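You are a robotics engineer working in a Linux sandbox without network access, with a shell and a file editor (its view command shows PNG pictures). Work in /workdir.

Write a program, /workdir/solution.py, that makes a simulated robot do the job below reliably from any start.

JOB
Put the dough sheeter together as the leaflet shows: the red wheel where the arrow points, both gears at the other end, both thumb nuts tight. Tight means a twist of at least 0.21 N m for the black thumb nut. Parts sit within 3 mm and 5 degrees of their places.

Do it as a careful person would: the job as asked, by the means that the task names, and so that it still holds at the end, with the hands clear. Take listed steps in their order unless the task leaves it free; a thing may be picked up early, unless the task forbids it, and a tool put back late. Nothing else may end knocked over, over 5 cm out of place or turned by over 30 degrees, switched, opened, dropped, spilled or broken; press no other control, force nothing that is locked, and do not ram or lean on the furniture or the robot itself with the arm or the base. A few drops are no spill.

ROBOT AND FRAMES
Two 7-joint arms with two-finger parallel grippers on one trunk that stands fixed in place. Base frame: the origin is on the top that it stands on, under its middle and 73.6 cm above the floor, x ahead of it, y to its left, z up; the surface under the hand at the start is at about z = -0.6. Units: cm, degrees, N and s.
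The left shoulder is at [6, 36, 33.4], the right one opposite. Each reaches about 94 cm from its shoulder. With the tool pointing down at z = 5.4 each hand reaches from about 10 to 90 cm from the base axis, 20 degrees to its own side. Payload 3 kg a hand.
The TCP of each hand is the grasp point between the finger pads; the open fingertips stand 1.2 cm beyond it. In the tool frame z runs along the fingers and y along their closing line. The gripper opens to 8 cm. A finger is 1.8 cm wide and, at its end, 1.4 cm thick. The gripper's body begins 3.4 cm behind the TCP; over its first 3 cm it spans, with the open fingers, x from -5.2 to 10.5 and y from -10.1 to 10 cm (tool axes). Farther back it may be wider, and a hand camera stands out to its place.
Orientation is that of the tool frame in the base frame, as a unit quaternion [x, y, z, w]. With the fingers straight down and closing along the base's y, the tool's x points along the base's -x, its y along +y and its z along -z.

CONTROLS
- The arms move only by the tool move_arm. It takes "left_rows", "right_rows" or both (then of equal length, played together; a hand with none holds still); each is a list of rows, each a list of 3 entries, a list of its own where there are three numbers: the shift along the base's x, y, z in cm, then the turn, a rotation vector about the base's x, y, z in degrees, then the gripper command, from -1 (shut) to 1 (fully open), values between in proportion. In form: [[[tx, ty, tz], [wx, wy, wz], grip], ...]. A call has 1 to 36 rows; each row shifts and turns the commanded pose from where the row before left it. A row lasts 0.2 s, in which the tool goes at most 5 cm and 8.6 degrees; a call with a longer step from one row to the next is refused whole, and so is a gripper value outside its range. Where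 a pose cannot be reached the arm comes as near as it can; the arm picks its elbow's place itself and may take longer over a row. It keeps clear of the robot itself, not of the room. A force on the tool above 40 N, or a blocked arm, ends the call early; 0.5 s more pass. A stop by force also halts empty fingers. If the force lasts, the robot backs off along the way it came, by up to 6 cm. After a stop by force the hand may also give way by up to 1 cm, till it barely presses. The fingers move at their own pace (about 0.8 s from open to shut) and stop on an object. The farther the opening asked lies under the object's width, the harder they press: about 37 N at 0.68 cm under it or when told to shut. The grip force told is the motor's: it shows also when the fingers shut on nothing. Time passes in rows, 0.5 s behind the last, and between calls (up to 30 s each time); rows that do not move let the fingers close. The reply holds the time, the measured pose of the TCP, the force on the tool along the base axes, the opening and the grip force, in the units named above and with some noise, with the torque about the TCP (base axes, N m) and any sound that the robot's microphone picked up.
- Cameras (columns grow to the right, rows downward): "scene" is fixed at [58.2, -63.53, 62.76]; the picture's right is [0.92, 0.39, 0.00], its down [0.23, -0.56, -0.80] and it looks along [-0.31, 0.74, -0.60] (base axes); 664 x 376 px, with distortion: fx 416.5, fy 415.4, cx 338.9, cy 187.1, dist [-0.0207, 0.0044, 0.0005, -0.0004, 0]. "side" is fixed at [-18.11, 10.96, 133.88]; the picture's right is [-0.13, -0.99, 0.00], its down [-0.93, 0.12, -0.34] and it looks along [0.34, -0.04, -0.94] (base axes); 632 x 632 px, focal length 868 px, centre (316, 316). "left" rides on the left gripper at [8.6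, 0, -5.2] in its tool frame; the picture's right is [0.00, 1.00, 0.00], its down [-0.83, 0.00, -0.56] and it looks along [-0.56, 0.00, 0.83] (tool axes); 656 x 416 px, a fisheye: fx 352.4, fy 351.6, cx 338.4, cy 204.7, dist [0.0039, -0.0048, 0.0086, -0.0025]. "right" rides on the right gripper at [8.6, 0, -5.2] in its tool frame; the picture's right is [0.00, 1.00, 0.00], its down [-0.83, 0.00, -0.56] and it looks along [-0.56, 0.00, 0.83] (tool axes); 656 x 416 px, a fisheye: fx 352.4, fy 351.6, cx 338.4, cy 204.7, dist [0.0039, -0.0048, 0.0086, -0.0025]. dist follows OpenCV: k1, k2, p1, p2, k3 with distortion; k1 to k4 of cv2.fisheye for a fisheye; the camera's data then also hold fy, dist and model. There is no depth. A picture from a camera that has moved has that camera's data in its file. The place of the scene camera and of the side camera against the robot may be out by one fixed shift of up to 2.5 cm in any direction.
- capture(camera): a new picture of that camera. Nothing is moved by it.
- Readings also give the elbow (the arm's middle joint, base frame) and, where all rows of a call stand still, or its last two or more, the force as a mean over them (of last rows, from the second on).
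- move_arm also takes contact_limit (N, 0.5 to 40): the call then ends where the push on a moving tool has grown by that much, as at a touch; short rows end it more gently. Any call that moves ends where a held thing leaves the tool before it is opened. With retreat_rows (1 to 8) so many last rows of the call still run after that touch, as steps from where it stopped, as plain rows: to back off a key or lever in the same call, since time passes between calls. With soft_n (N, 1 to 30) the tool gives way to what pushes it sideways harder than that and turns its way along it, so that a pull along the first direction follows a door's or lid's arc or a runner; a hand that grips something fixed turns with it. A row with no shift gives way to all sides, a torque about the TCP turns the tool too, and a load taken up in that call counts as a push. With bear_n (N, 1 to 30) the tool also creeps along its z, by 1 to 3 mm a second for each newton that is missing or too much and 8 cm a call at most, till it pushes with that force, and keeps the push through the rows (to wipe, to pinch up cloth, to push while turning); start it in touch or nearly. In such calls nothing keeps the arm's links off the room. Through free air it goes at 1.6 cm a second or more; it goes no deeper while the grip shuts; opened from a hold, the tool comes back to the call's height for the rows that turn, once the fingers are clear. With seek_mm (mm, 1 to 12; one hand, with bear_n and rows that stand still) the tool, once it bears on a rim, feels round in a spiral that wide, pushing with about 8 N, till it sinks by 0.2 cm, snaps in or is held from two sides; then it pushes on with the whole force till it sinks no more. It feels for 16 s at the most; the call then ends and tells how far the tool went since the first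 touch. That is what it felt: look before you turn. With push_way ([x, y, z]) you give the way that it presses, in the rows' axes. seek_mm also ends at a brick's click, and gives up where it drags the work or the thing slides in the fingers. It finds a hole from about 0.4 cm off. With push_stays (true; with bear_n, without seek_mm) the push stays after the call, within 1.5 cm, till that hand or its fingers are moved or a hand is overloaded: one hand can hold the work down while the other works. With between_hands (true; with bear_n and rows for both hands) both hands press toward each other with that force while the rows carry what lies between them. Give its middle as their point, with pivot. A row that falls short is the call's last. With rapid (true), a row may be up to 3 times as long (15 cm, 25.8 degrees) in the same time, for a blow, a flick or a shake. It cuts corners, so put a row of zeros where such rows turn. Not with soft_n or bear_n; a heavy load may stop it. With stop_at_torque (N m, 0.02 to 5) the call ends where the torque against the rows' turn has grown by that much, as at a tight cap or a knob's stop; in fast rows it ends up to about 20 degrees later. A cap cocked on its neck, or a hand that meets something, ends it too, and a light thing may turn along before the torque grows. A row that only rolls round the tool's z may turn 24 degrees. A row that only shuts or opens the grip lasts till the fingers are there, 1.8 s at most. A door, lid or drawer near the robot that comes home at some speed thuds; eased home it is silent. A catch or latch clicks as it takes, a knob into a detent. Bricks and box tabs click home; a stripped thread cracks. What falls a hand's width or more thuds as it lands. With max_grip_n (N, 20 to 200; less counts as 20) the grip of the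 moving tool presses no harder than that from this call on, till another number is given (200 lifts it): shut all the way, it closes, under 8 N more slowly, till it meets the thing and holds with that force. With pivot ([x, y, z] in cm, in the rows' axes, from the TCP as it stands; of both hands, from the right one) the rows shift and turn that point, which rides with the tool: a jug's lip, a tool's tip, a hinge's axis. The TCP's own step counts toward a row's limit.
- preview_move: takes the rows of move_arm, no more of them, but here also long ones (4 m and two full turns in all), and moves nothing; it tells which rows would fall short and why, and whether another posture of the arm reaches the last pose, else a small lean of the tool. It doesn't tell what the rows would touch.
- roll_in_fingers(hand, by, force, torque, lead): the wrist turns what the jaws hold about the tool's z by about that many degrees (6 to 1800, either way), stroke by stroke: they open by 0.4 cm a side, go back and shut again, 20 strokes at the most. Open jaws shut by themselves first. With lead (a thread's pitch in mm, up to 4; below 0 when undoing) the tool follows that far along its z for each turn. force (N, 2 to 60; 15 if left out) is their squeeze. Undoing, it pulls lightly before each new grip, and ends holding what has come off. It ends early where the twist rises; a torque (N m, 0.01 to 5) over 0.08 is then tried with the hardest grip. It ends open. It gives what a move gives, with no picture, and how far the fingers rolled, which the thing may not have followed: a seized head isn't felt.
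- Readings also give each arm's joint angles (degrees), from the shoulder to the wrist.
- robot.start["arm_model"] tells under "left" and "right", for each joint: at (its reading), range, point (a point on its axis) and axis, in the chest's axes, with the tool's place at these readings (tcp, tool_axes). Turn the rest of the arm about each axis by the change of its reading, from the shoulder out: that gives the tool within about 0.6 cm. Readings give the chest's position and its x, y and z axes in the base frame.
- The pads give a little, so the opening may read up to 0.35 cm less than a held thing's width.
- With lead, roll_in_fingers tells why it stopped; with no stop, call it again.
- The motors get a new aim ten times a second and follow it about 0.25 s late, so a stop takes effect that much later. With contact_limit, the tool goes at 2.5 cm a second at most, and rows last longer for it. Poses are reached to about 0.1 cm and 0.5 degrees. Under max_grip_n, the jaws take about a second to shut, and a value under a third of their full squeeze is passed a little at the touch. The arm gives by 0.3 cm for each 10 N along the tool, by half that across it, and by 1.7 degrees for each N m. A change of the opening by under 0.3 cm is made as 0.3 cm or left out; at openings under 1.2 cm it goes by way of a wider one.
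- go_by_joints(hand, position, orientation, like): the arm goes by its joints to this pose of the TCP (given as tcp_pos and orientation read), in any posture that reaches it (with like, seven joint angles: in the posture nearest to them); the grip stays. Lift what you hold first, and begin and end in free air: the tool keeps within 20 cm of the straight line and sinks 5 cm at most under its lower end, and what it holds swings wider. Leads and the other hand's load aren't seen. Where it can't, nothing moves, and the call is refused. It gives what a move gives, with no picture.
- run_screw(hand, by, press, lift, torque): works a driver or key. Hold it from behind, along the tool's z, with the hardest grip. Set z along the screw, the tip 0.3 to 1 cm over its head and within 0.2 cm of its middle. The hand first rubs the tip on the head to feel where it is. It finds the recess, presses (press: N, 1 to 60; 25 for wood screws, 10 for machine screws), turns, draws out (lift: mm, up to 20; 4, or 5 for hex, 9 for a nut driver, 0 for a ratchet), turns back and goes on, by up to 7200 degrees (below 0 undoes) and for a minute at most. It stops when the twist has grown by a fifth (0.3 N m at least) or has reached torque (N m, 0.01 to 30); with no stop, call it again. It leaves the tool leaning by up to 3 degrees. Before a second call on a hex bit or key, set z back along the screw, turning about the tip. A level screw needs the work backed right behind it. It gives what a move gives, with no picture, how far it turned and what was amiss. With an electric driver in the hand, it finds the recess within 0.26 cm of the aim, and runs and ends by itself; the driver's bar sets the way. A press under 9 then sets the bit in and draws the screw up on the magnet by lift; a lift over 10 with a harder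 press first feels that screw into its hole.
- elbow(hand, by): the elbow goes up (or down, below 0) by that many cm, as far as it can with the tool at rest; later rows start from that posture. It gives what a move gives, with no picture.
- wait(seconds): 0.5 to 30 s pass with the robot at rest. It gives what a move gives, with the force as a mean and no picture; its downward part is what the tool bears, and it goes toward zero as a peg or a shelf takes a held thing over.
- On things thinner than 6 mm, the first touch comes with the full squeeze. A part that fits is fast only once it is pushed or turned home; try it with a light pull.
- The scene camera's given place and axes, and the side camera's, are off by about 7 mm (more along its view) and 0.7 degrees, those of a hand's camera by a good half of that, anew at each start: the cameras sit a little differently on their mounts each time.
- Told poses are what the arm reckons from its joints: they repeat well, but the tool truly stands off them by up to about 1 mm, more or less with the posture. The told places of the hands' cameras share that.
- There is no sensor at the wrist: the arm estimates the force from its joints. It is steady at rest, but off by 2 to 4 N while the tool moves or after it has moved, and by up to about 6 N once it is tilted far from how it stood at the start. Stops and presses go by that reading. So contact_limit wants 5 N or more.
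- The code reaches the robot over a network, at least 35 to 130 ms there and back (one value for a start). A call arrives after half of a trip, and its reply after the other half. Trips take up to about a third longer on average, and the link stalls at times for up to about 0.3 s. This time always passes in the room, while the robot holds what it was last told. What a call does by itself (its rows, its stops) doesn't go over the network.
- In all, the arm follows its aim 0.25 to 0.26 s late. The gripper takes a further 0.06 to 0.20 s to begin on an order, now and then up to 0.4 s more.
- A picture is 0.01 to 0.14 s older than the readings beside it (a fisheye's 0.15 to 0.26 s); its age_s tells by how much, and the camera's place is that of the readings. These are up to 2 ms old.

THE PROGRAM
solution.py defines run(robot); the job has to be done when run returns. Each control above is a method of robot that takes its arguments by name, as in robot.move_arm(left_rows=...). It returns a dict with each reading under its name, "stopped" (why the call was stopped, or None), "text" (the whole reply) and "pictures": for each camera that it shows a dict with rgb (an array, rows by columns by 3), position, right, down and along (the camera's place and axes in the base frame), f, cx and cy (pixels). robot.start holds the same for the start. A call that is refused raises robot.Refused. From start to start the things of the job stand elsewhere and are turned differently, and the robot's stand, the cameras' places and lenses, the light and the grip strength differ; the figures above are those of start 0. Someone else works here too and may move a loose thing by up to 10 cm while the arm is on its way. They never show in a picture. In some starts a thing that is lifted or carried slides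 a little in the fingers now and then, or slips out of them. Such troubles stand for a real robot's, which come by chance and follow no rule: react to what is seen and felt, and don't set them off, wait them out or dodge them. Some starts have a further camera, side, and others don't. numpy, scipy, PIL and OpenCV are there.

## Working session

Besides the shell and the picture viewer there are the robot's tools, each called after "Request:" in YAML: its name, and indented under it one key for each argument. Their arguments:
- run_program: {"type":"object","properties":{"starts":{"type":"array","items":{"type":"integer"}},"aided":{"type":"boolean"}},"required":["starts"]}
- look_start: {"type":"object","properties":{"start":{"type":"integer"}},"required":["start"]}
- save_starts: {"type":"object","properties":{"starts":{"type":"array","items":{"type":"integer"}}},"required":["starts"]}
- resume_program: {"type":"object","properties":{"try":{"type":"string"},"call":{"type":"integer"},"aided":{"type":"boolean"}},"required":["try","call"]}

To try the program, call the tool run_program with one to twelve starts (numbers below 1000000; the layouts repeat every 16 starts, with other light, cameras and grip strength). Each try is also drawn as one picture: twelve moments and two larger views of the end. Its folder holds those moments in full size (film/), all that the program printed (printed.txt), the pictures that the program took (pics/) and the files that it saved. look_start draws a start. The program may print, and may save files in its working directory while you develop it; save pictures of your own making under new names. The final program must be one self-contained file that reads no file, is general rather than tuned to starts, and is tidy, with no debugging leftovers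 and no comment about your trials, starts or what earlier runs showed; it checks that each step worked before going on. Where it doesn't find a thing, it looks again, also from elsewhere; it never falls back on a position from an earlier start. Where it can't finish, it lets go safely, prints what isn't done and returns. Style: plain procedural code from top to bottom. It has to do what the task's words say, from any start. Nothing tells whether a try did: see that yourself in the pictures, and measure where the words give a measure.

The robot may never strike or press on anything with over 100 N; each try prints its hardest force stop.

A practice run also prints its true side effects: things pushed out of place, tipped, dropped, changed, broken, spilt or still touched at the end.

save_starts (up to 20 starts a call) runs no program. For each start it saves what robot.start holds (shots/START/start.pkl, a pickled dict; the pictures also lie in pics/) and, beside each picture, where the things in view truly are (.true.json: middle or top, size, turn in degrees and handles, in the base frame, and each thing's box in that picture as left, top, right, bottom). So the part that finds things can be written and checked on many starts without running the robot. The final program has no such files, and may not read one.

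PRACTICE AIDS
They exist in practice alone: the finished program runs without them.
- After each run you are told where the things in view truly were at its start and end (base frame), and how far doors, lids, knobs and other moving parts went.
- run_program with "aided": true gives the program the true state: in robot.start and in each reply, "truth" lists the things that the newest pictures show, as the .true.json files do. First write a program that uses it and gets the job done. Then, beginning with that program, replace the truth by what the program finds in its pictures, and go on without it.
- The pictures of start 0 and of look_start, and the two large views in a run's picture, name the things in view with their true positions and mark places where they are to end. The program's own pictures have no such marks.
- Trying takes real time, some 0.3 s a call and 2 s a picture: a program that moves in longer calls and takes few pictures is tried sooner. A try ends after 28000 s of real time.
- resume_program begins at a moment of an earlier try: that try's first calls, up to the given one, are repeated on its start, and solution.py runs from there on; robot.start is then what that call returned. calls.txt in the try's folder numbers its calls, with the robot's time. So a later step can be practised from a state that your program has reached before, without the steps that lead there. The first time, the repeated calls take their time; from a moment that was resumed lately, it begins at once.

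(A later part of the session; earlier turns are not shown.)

```bash
cd /workdir && ls && wc -l src/*.py && cat src/a_head.py src/b_models.py
```

```text
__pycache__
build.sh
cal0.pkl
dbg.py
dev.py
fake.py
frames.pkl
lg.sh
lib0.py
mont.py
off.py
pics
pk.py
rooms.pkl
rs.py
runs
shots
solution.py
src
src_ctx4
src_ctx5
start0
sv.py
t1.py
t10.py
t11.py
t12.py
t13.py
t14.py
t15.py
t16.py
t17.py
t18.py
t19.py
t2.py
t20.py
t21.py
t22.py
t23.py
t24.py
t25.py
t26.py
t27.py
t28.py
t29.py
t3.py
t30.py
t31.py
t4.py
t5.py
t6.py
t7.py
t8.py
t9.py
t_survey.py
test_go.py
tr.py
v
x_clear.py
x_guard.py
x_nut.py
x_nut2.py
x_nut3.py
    79 src/a_head.py
   114 src/b_models.py
   218 src/c_edges.py
   102 src/d_arm.py
   313 src/e_motion.py
   221 src/f_find.py
   137 src/g_room.py
    96 src/h_parts.py
   409 src/i_a_grips.py
   185 src/i_sight.py
   379 src/j_work.py
   109 src/k_run.py
  2362 total
"""Assembles the dough sheeter with two arms and their hand cameras.

Lengths are cm, angles degrees unless named otherwise. A pose is a 4 x 4 matrix.
"""
import cv2
import numpy as np
from scipy.spatial import cKDTree
from scipy.spatial.distance import cdist
from scipy.spatial.transform import Rotation

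HANDS = ('left', 'right')
OTHER = {'left': 'right', 'right': 'left'}
X, Y, Z = np.eye(3)
DOWN = np.diag([-1.0, 1.0, -1.0])


# ---------------------------------------------------------------- poses

def turn(axis, degrees):
    """Rotation matrix about an axis."""
    axis = np.asarray(axis, float)
    return cv2.Rodrigues(axis / np.linalg.norm(axis) * np.radians(degrees))[0]


def pose(place=(0, 0, 0), axes=None):
    matrix = np.eye(4)
    matrix[:3, 3] = place
    if axes is not None:
        matrix[:3, :3] = axes
    return matrix


def nudge(six):
    """Pose from a shift and a rotation vector in degrees."""
    return pose(six[:3], cv2.Rodrigues(np.radians(six[3:6]))[0])


def inverse(matrix):
    return pose(-matrix[:3, :3].T @ matrix[:3, 3], matrix[:3, :3].T)


def apply(matrix, points):
    return np.asarray(points, float) @ matrix[:3, :3].T + matrix[:3, 3]


def shifted(matrix, by):
    return pose(matrix[:3, 3] + by, matrix[:3, :3])


def rotation_vector(axes):
    return np.degrees(Rotation.from_matrix(axes).as_rotvec())


def angle_between(first, second):
    cosine = (np.trace(first[:3, :3].T @ second[:3, :3]) - 1) / 2
    return np.degrees(np.arccos(np.clip(cosine, -1, 1)))


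def distance(first, second):
    return np.linalg.norm(first[:3, 3] - second[:3, 3])


def unit(vector):
    return vector / np.maximum(np.linalg.norm(vector, axis=-1, keepdims=True), 1e-9)


def heading(vector):
    return np.degrees(np.arctan2(vector[1], vector[0]))


def slant(vector):
    """How far a direction is from straight up."""
    return np.degrees(np.arccos(np.clip(vector[2], -1, 1)))


def wrapped(degrees):
    return (degrees + 180) % 360 - 180


# ---------------------------------------------------------------- shapes
# A solid is a row: kind, middle, half sizes, and how much x and y taper upwards. The sheeter's parts are given at a nominal
# size; the one scale that they share is measured on the frame.

BOX, ROD_X, ROD_Z, HOLE = range(4)
SIGNS = (-1, 1)


def box(middle, half, taper=(0, 0)):
    return [BOX, *middle, *half, *taper]


def rod_x(start, end, radius, z=0.0):
    return [ROD_X, (start + end) / 2, 0, z, (end - start) / 2, radius, radius, 0, 0]


def rod_z(x, y, foot, top, radius, kind=ROD_Z):
    return [kind, x, y, (foot + top) / 2, radius, radius, (top - foot) / 2, 0, 0]


def pillar(x, y, foot, top, half_x, half_y, taper=(0, 0)):
    return box((x, y, (foot + top) / 2), (half_x, half_y, (top - foot) / 2), taper)


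def bevelled(x, half, height, taper):
    """A box whose top and foot are drawn in over a height."""
    flat = half[2] - height
    return [pillar(x, 0, -flat, flat, *half[:2]), pillar(x, 0, flat, half[2], *half[:2], taper),
            pillar(x, 0, -half[2], -flat, *np.subtract(half[:2], taper), np.negative(taper))]


def model(solids, spacing):
    return {'solids': np.array(solids, float), 'spacing': spacing}


def parts_board(half_length, half_width):
    return model([pillar(0, 0, 0, 1.0, half_length, half_width)]
                 + [pillar(a * 4.95, half_width - 4.8, 1.0, 1.85, 0.6, 3.1) for a in SIGNS], 0.4)


# The frame's x runs along the rollers towards the wheel, z = 0 is the table.
UPRIGHT_X, STUD_Y, PIN_X, PIN_Y = 7.27, 2.07, 3.53, 6.05
BASE_TOP, SLOT_FLOOR, PIN_POST_TOP, PIN_TOP, UPRIGHT_TOP, STUD_TOP = 0.78, 4.42, 6.76, 7.42, 13.02, 15.1
BRIDGE_THICKNESS = 0.78
CORNERS = [(a, b) for a in SIGNS for b in SIGNS]
ROLLER = [rod_x(-5.98, 5.98, 2.01), rod_x(-6.22, 6.22, 1.31), rod_x(-9.48, -8.64, 2.18)]
MODELS = {
    'frame': model(
        [pillar(0, 0, 0, BASE_TOP, 10.0, 8.5)]
        + [pillar(a * UPRIGHT_X, 0, BASE_TOP, SLOT_FLOOR, 0.79, 1.06) for a in SIGNS]
        + [rod_z(a * UPRIGHT_X, a * STUD_Y, UPRIGHT_TOP, STUD_TOP, 0.39) for a in SIGNS]
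        + [pillar(a * UPRIGHT_X, b * 2.085, BASE_TOP, 12.7, 0.79, 1.025) for a, b in CORNERS]
        + [pillar(a * UPRIGHT_X, b * 2.085, 12.7, UPRIGHT_TOP, 0.79, 1.025, (0.18, 0.18)) for a, b in CORNERS]
        + [pillar(a * PIN_X, b * PIN_Y, BASE_TOP, PIN_POST_TOP, 0.84, 1.15) for a, b in CORNERS]
        + [rod_z(a * PIN_X, b * PIN_Y, PIN_POST_TOP, PIN_TOP, 0.3) for a, b in CORNERS]
        + [rod_z(a * 8.55, b * 7.07, BASE_TOP, 0.92, 0.51) for a, b in CORNERS], 0.5),
    'wheel roller': model(ROLLER + [rod_x(-8.64, 8.68, 1.0), rod_x(8.68, 9.88, 3.43)], 0.3),
    'plain roller': model(ROLLER + [rod_x(-8.64, 8.06, 1.0)], 0.3),
    'block': model(bevelled(0, (0.85, 1.01, 1.1), 0.14, (0, 0.12))
                   + [solid for a in SIGNS for solid in bevelled(a * 0.995, (0.14, 1.4, 0.67), 0.16, (0.045, 0))], 0.25),
    'bridge': model([pillar(0, 0, 0, BRIDGE_THICKNESS, 8.52, 2.94), pillar(0, 0, BRIDGE_THICKNESS, 2.68, 3.36, 0.69)]
                    + [rod_z(a * UPRIGHT_X, a * STUD_Y, 0, BRIDGE_THICKNESS, 0.45, HOLE) for a in SIGNS], 0.3),
    'nut': model([rod_z(0, 0, -0.35, 0.72, 1.43), rod_z(0, 0, -0.75, -0.35, 0.9),
                  rod_z(0, 0, -0.75, 0.72, 0.39, HOLE)], 0.15),
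    'plate': model([pillar(0, 0, 0, 0.58, 5.16, 2.83)] + [pillar(a * 5.415, 0, 0, 2.35, 0.255, 2.83) for a in SIGNS]
                   + [rod_z(a * PIN_X, 0, 0, 0.58, 0.42, HOLE) for a in SIGNS], 0.25),
    'rest': model([pillar(0, 0, 0, 1.0, 9.62, 8.01)] + [pillar(a * 7.3, b * 4.56, 1.0, 3.95, 0.58, 1.9) for a, b in CORNERS]
                  + [pillar(a * 7.3, b * 4.56 + c * 1.5, 3.95, 5.15, 0.58, 0.4) for a, b in CORNERS for c in SIGNS], 0.4),
}
SHEET = model([box((0, 0, -0.1), (20.45, 15.3, 0.1))], 1.0)
LEAFLET = model([box((0, 0, -7), (20.9, 15.6, 7))], 0.8)
LEAFLET_LEAN = 57.5
WHEEL_SWEEP = np.array([rod_x(8.85, 9.7, 3.58), rod_x(9.9, 12.3, 3.2)])

# The hand in the tool's axes, and the robot's fixed parts in the base frame.
CAMERA_AXES = turn(Y, -34.23) @ turn(Z, 90)
NOMINAL_MOUNT = pose((8.55, 0, -5.1), CAMERA_AXES)
HAND_BODY = [
    (pose(), np.array([pillar(0, 0, -5.2, -3.4, 1.9, 10.05), pillar(0, 0, -7.4, -5.2, 2.55, 10.2),
                       pillar(0, 0, -10.8, -7.4, 3.15, 10.4), pillar(0, 0, -14.6, -10.8, 2.4, 10.2),
                       pillar(-4.1, 0, -8.6, -4.45, 1.1, 1.65), rod_z(0, 0, -19, -10.7, 4.5)])),
    (pose((9.1, 0, -6.45), CAMERA_AXES), np.array([box((0, 0, 0), (1.3, 1.3, 1.35))])),
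    (pose((5.7, 0, -8.4), turn(Y, -29)), np.array([box((0, 0, 0), (3.6, 0.55, 0.6))]))]
ROBOT_FIXED = [
    (pose(), np.array([rod_z(0, 0, -1, 6, 5.1), pillar(-2.3, 0, 6, 11.5, 10.1, 2.8)]
                      + [pillar(3, a * 36, -1, 0, 13, 10) for a in SIGNS]
                      + [pillar(-1.5, a * 36, 0, 9, 8.2, 9.4) for a in SIGNS]
                      + [rod_z(6, a * 36, 0, 14, 7.3) for a in SIGNS])),
    (pose((0.3, 0, 11), turn(Y, -11.5)), np.array([rod_z(0, 0, 0, 75, 2.0), pillar(1, 0, 70, 90, 8, 8)]))]
# The robot keeps its hands this far from the arms' feet.
KEEP_CLEAR = [(pose(), np.array([rod_z(7.1, a * 35, 0, 18, 9.1) for a in SIGNS]))]


def finger_solids(opening):
    return np.array([pillar(0, a * (opening / 2 + (inner + outer) / 2), back, tip, half, (outer - inner) / 2)
                     for a in SIGNS for back, tip, inner, outer, half in (
                         (-0.2, 1.2, 0, 1.42, 0.9), (-1.4, -0.2, 0, 1.95, 0.95), (-3.4, -1.4, 0.2, 2.6, 1.05))])


def surface_points(solids, spacing):
    """Points all over the solids' faces."""
    found = []
    for solid in solids[solids[:, 0] != HOLE]:
        lines = [np.linspace(-1, 1, int(np.ceil(2 * half / spacing)) + 1) for half in solid[4:7]]
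        spots = np.stack(np.meshgrid(*lines, indexing='ij'), -1).reshape(-1, 3)
        spots = spots[np.abs(spots).max(1) == 1]
        if solid[0] != BOX:
            across = [1, 2] if solid[0] == ROD_X else [0, 1]
            spots[:, across] = unit(spots[:, across]) * np.abs(spots[:, across]).max(1, keepdims=True)
        found.append(solid_points(solid[None], np.zeros(len(spots), int), spots))
    points = np.concatenate(found)
    return points[inside_distance(solids, points) > -0.02]
```

```bash
cd /workdir && cat src/c_edges.py src/d_arm.py
```

```text
# ---------------------------------------------------------------- cameras and edge fitting

def project(lens, points):
    """Pixels of points given in the axes of a fisheye camera."""
    radius = np.maximum(np.hypot(points[..., 0], points[..., 1]), 1e-9)
    angle = np.arctan2(radius, points[..., 2])
    square = angle * angle
    k = lens['dist']
    spread = angle * (1 + square * (k[0] + square * (k[1] + square * (k[2] + square * k[3])))) / radius
    return points[..., :2] * spread[..., None] * lens['f'] + lens['centre']


def pixel_rays(lens, pixels):
    """Unit rays, in the camera's axes, through pixels."""
    flat = (np.asarray(pixels, float) - lens['centre']) / lens['f']
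    spread = np.maximum(np.linalg.norm(flat, axis=-1), 1e-9)
    angle, k = spread, lens['dist']
    for _ in range(4):
        square = angle * angle
        angle = spread / (1 + square * (k[0] + square * (k[1] + square * (k[2] + square * k[3]))))
    return np.concatenate([flat * (np.sin(angle) / spread)[..., None], np.cos(angle)[..., None]], -1)


def inside_distance(solids, points):
    """Signed distance from each point to the nearest of the solids."""
    solids = solids[solids[:, 0] != HOLE]
    offset = np.abs(points[:, None, :] - solids[:, 1:4])
    over = offset - solids[:, 4:7]
    over[..., :2] += np.minimum(solids[:, 7:9], 0)
    for kind, (first, second) in ((ROD_X, (1, 2)), (ROD_Z, (0, 1))):
        rods = solids[:, 0] == kind
        if rods.any():
            radial = np.hypot(offset[:, rods, first], offset[:, rods, second])
            over[:, rods, first] = radial - solids[rods, 4 + first]
            over[:, rods, second] = -1e3
    outside = np.sqrt((np.maximum(over, 0) ** 2).sum(-1))
    return (outside + np.minimum(over.max(-1), 0)).min(1)


def hidden(solids, eye, points, shrink=0.04):
    """Which points the solids hide from an eye, all in the solids' own axes."""
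    solids = solids[solids[:, 0] != HOLE]
    start = eye - solids[:, 1:4]
    way = (points - eye)[:, None, :] + 1e-9
    half = solids[:, 4:7] - shrink
    half[:, :2] -= np.maximum(solids[:, 7:9], 0)
    first, second = (-half - start) / way, (half - start) / way
    enter, leave = np.minimum(first, second).max(-1), np.maximum(first, second).min(-1)
    for kind, across in ((ROD_X, [1, 2]), (ROD_Z, [0, 1])):
        rods = solids[:, 0] == kind
        if rods.any():
            origin, direction = start[rods][:, across], way[:, :, across]
            a = (direction ** 2).sum(-1)
            b = (direction * origin).sum(-1)
            root = b * b - a * ((origin ** 2).sum(-1) - half[rods, across[0]] ** 2)
            reach = np.sqrt(np.maximum(root, 0))
            enter[:, rods] = np.maximum(enter[:, rods], (-b - reach) / a)
            leave[:, rods] = np.where(root > 0, np.minimum(leave[:, rods], (-b + reach) / a), -1)
    return ((enter < leave) & (enter < 1) & (leave > 0)).any(1)


def solid_points(solids, owner, spots):
    """Points given as shares of their solids' half sizes."""
    half = solids[owner, 4:7].copy()
    half[:, :2] -= solids[owner, 7:9] * (spots[:, 2:3] + 1) / 2
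    return solids[owner, 1:4] + half * spots


def crease_spots(solids, spacing):
    """Samples of the sharp edges: owning solid, spot, and a second spot further along the edge."""
    rows = []
    for index, solid in enumerate(solids):
        if solid[0] == BOX:
            for axis in range(3):
                count = max(2, int(round(2 * solid[4 + axis] / spacing)))
                for first in (-1, 1):
                    for second in (-1, 1):
                        for share in (np.arange(count) + 0.5) / count * 2 - 1:
                            spot = np.roll([share, first, second], axis)
                            rows.append([index, *spot, *(spot + 0.01 * np.eye(3)[axis])])
        else:
            axis = 0 if solid[0] == ROD_X else 2
            count = max(12, int(2 * np.pi * solid[5] / spacing))
            for end in (-1, 1):
                for angle in np.arange(count) * 2 * np.pi / count:
                    rows.append([index, *np.roll([end, np.cos(angle), np.sin(angle)], axis),
                                 *np.roll([end, np.cos(angle + 0.01), np.sin(angle + 0.01)], axis)])
    rows = np.array(rows)
    owner, spots, ahead = rows[:, 0].astype(int), rows[:, 1:4], rows[:, 4:7]
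    points = solid_points(solids, owner, spots)
    along = unit(solid_points(solids, owner, ahead) - points)
    side = unit(np.cross(along, np.where(np.abs(along[:, 2:3]) > 0.9, X, Z) + 1e-6))
    side = np.where((solids[owner, :1] == ROD_X), X, side)
    other = np.cross(along, side)
    filled = sum(inside_distance(solids, points + 0.03 * (a * side + b * other)) < 0
                 for a in (-1, 1) for b in (-1, 1))
    bevel = ((solids[owner, 7:9] != 0) & (np.abs(spots[:, :2]) == 1)).any(1)
    sharp = (filled % 2 == 1) | bevel | (solids[owner, 0] == HOLE)
    return owner[sharp], spots[sharp], ahead[sharp]


def outline_spots(model, eye):
    """The sharp edges plus the flanks of the round solids as an eye sees them."""
    solids = model['solids']
    if 'creases' not in model:
        model['creases'] = crease_spots(solids, model['spacing'])
    owner, spots, ahead = ([part] for part in model['creases'])
    for index in np.flatnonzero((solids[:, 0] == ROD_X) | (solids[:, 0] == ROD_Z)):
        axis = 0 if solids[index, 0] == ROD_X else 2
        _, a, b = np.roll(eye - solids[index, 1:4], -axis)
        count = int(round(2 * solids[index, 4 + axis] / model['spacing']))
        if count == 0 or np.hypot(a, b) <= solids[index, 5]:
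            continue
        shares = (np.arange(count) + 0.5) / count * 2 - 1
        for sign in (-1, 1):
            angle = np.arctan2(b, a) + sign * np.arccos(solids[index, 5] / np.hypot(a, b))
            flank = np.roll(np.c_[shares, np.tile([np.cos(angle), np.sin(angle)], (count, 1))], axis, 1)
            owner.append(np.full(count, index))
            spots.append(flank)
            ahead.append(flank + 0.01 * np.eye(3)[axis])
    return np.concatenate(owner), np.concatenate(spots), np.concatenate(ahead)


def visible_edges(view, model, seen, scale, screens):
    """Edge samples that show in a view; seen and the screens' poses are in the camera's axes."""
    solids = model['solids']
    eye = inverse(seen)[:3, 3] / scale
    owner, spots, ahead = outline_spots(model, eye)
    points = solid_points(solids, owner, spots)
    in_camera = apply(seen, points * scale)
    pixels = project(view['lens'], in_camera)
    step = project(view['lens'], apply(seen, solid_points(solids, owner, ahead) * scale)) - pixels
    height, width = view['image'].shape[:2]
    good = (in_camera[:, 2] > 1) & (pixels > 5).all(1) & (pixels < [width - 6, height - 6]).all(1)
    good[good] = ~hidden(solids, eye, points[good] + 0.03 * unit(eye - points[good]))
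    good &= (solids[owner, 0] != HOLE) | (spots[:, 2] * (eye[2] - solids[owner, 3]) > 0)
    for screen, screen_seen, screen_scale in screens:
        back = inverse(screen_seen)
        good[good] = ~hidden(screen, back[:3, 3] / screen_scale, apply(back, in_camera[good]) / screen_scale)
    along = unit(step[good])
    return {'points': points[good], 'pixels': pixels[good], 'normal': np.c_[-along[:, 1], along[:, 0]],
            'owner': owner[good], 'spots': spots[good]}


def sample(image, pixels):
    pixels = pixels.astype(np.float32)
    return cv2.remap(image, pixels[..., 0], pixels[..., 1], cv2.INTER_LINEAR, borderMode=cv2.BORDER_REPLICATE)


def edge_candidates(view, edges, reach):
    """For each sample the offsets along its normal of the strongest colour steps, with their strengths."""
    steps = np.arange(-reach - 1.5, reach + 1.6, 0.5)
    normal = edges['normal']
    along = np.c_[normal[:, 1], -normal[:, 0]]
    line = edges['pixels'][:, None] + steps[None, :, None] * normal[:, None]
    profile = sum(sample(view['image'], line + side * along[:, None]) for side in (-1.3, 0, 1.3)) / 3
    slope = np.linalg.norm(profile[:, 4:] - profile[:, :-4], axis=-1)
    before, here, after = slope[:, :-2], slope[:, 1:-1], slope[:, 2:]
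    peaks = np.where((here >= before) & (here > after), here, 0)
    offsets = steps[3:-3] + 0.25 * (before - after) / np.minimum(before - 2 * here + after, -1e-6)
    best = np.argsort(-peaks, 1)[:, :4]
    rows = np.arange(len(peaks))[:, None]
    strength = np.clip((peaks[rows, best] - view['grain']) / (peaks[rows, best] + 2 * view['grain']), 0, 1)
    return np.where(strength > 0, offsets[rows, best], 1e3), strength


def fit_edges(sights, place, start, spread, reaches=(8, 5, 3, 2)):
    """Fits models to the edges in pictures.

    sights: (view, model, screens) each. place(values) gives for each sight the model's pose in the
    camera's axes and its scale. start and spread are the prior of the values.
    Returns the values, the share of edges that were found, and the values' covariance.
    """
    start, spread = np.asarray(start, float), np.asarray(spread, float)
    values, share, normal_matrix = start.copy(), 0.0, np.diag(spread ** -2.0)

    def offsets_of(found, at):
        placed = place(at)
        return np.concatenate([
            ((project(sights[index][0]['lens'], apply(placed[index][0], edges['points'] * placed[index][1]))
              - edges['pixels']) * edges['normal']).sum(1) for index, edges in found])

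    for reach in reaches:
        found = [(index, visible_edges(view, model, seen, scale, screens))
                 for index, ((view, model, screens), (seen, scale)) in enumerate(zip(sights, place(values)))]
        found = [(index, edges) for index, edges in found if len(edges['points'])]
        if not found:
            return values, 0.0, np.linalg.inv(normal_matrix)
        candidates = [edge_candidates(sights[index][0], edges, reach) for index, edges in found]
        offsets, strength = (np.concatenate(part) for part in zip(*candidates))
        slope = np.array([offsets_of(found, values + step) / 1e-3 for step in np.eye(len(values)) * 1e-3]).T
        change = np.zeros(len(values))
        for width in np.geomspace(reach * 0.6, max(0.6, reach * 0.2), 6):
            miss = offsets - (slope @ change)[:, None]
            pull = strength * np.exp(-0.5 * (miss / width) ** 2)
            pull = pull / (pull.sum(1, keepdims=True) + 0.15) * strength / max(width, 1.0) ** 2
            weight = pull.sum(1)
            normal_matrix = slope.T @ (slope * weight[:, None]) + np.diag(spread ** -2.0)
            change += np.linalg.solve(normal_matrix,
                                      slope.T @ (pull * miss).sum(1) + (start - values - change) / spread ** 2)
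        miss = offsets - (slope @ change)[:, None]
        share = float(np.mean((np.sqrt(strength) * np.exp(-0.5 * (miss / 0.8) ** 2)).max(1)))
        values = values + change
    return values, share, np.linalg.inv(normal_matrix)


def make_view(picture, hand, mount, opening):
    """A hand camera's picture made ready for fitting; tool is the hand's pose when it was taken."""
    told = pose(picture['position'], np.c_[picture['right'], picture['down'], picture['along']])
    told[:3, :3] = Rotation.from_matrix(told[:3, :3]).as_matrix()
    image = cv2.GaussianBlur(np.log(picture['rgb'].astype(np.float32) + 30), (0, 0), 0.6)
    steps = np.linalg.norm(image[:, 2:] - image[:, :-2], axis=-1)
    lens = {'f': np.array([picture['f'], picture['fy']]), 'dist': np.asarray(picture['dist']),
            'centre': np.array([picture['cx'], picture['cy']])}
    return {'hand': hand, 'rgb': picture['rgb'], 'image': image, 'lens': lens, 'opening': opening,
            'tool': told @ inverse(mount), 'grain': max(0.012, 1.3 * float(np.median(steps)))}


# ---------------------------------------------------------------- arm kinematics

def make_arm(start, hand):
    """Joint axes and a cover of spheres (link, middle, radius) from the robot's own description."""
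    told = start['arm_model'][hand]
    chest = np.array(start['chest position'], float)
    point, axis = np.array(told['point']) + chest, unit(np.array(told['axis']))
    tool = pose(told['tcp'] + chest, Rotation.from_matrix(np.array(told['tool_axes']).T).as_matrix())
    shoulder, upper, elbow, wrist = point[1], point[2], point[3], point[4]
    fore = axis[4] * np.sign((wrist - elbow) @ axis[4])
    spheres = [(0, shoulder - Z * drop, 6.2) for drop in (7, 13, 19)]
    spheres += [(1, shoulder + (upper - shoulder) * share, 6.2) for share in (0.25, 0.45, 0.65, 0.85)]
    spheres += [(3, wrist - fore * back, 6.0) for back in (38, 32, 26, 20)]
    spheres += [(4, wrist, 5.8)]
    for a in SIGNS:
        spheres += [(0, shoulder + a * 6.5 * axis[1], 6.5), (2, elbow + a * 5.5 * axis[3], 6.2),
                    (4, wrist + a * 7.5 * axis[5], 5.0)]
        spheres += [(4, wrist - fore * back + a * aside * axis[5], 4.0) for back, aside in ((7, 8.5), (14, 6.5))]
    spheres += [(5, apply(tool, (0, 0, -back)), 5.2) for back in (18, 24)]
    link, middle, radius = (np.array(column) for column in zip(*spheres))
    cross = np.array([np.cross(np.eye(3), way) for way in axis])
    return {'at': np.array(told['at']), 'range': np.array(told['range']), 'point': point, 'axis': axis,
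            'cross': cross, 'tool': tool, 'link': link, 'middle': middle, 'radius': radius}


def link_motions(arm, joints):
    """For rows of joint angles, how each link is turned and shifted from the described posture."""
    angle = np.radians(joints - arm['at'])[:, :, None, None]
    single = np.eye(3) + np.sin(angle) * arm['cross'] + (1 - np.cos(angle)) * (arm['cross'] @ arm['cross'])
    offset = arm['point'] - (single @ arm['point'][:, :, None])[..., 0]
    turns, shifts = [single[:, 0]], [offset[:, 0]]
    for joint in range(1, 7):
        shifts.append(shifts[-1] + (turns[-1] @ offset[:, joint, :, None])[..., 0])
        turns.append(turns[-1] @ single[:, joint])
    return np.stack(turns, 1), np.stack(shifts, 1)


def tool_poses(arm, turns, shifts):
    poses = np.tile(np.eye(4), (len(turns), 1, 1))
    poses[:, :3, :3], poses[:, :3, 3] = turns[:, 6], shifts[:, 6]
    return poses @ arm['tool']


def sphere_middles(arm, turns, shifts):
    return (turns[:, arm['link']] @ arm['middle'][:, :, None])[..., 0] + shifts[:, arm['link']]


def solve_joints(arm, joints, targets, rounds, frozen=None):
    """Damped least squares towards the target poses; gives the joints and whether each got there."""
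    joints = np.array(joints, float)
    for index in range(rounds + 1):
        turns, shifts = link_motions(arm, joints)
        poses = tool_poses(arm, turns, shifts)
        swing = Rotation.from_matrix(targets[..., :3, :3] @ poses[:, :3, :3].transpose(0, 2, 1)).as_rotvec()
        error = np.c_[targets[..., :3, 3] - poses[:, :3, 3], 25 * swing]
        size = np.linalg.norm(error, axis=1)
        if index == rounds or size.max() < 0.01:
            return joints, size < 0.08
        axes = (turns @ arm['axis'][:, :, None])[..., 0]
        points = (turns @ arm['point'][:, :, None])[..., 0] + shifts
        slope = np.concatenate([np.cross(axes, poses[:, None, :3, 3] - points), 25 * axes], 2)
        if frozen is not None:
            slope[:, frozen] = 0
        error *= np.minimum(1, 12 / np.maximum(size, 1e-9))[:, None]
        damping = (0.2 + np.minimum(size, 10))[:, None, None] * np.eye(6)
        step = slope @ np.linalg.solve(slope.transpose(0, 2, 1) @ slope + damping, error[:, :, None])
        joints = np.clip(joints + np.degrees(step[..., 0]), *arm['range'].T)


def bearing_and_roll(arm, tool):
    """The first and last joint's angles for a tool pose, roughly, with the elbow straight up."""
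    inward = np.sign(arm['axis'][0][2])
    bearing = inward * heading(tool[:3, 3] - arm['point'][0])
    return bearing, wrapped(bearing - inward * heading(-tool[:3, 0]) + 45) - 45


def postures(arm, targets):
    """Postures with differently swung elbows that put the tool at the targets, with each one's target."""
    seeds, which = [], []
    for index, target in enumerate(targets):
        bearing, roll = bearing_and_roll(arm, target)
        for swing in (0, -20, 20, -40, 40, -60, 60, -80, 80, -100, 100):
            for wrap in [0] if abs(roll + 45) < 110 else [0, -360 * np.sign(roll + 45)]:
                seeds.append([bearing - swing, -10, swing, 135, 0, 50, np.clip(roll + wrap, -200, 110)])
                which.append(index)
    joints, reached = solve_joints(arm, seeds, np.array(targets)[which], 28, frozen=2)
    return joints[reached], np.array(which)[reached]


def limit_room(arm, joints):
    return np.minimum(joints - arm['range'][:, 0], arm['range'][:, 1] - joints).min(-1)


def between(first, second, step=3.0, step_angle=8.0):
    """Poses along the straight way from one pose to another, without the first."""
    swing = rotation_vector(second[:3, :3] @ first[:3, :3].T)
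    count = int(max(1, np.ceil(distance(first, second) / step), np.ceil(np.linalg.norm(swing) / step_angle)))
    return [pose(first[:3, 3] + share * (second[:3, 3] - first[:3, 3]),
                 nudge(np.r_[0, 0, 0, swing * share])[:3, :3] @ first[:3, :3])
            for share in np.arange(1, count + 1) / count]
```

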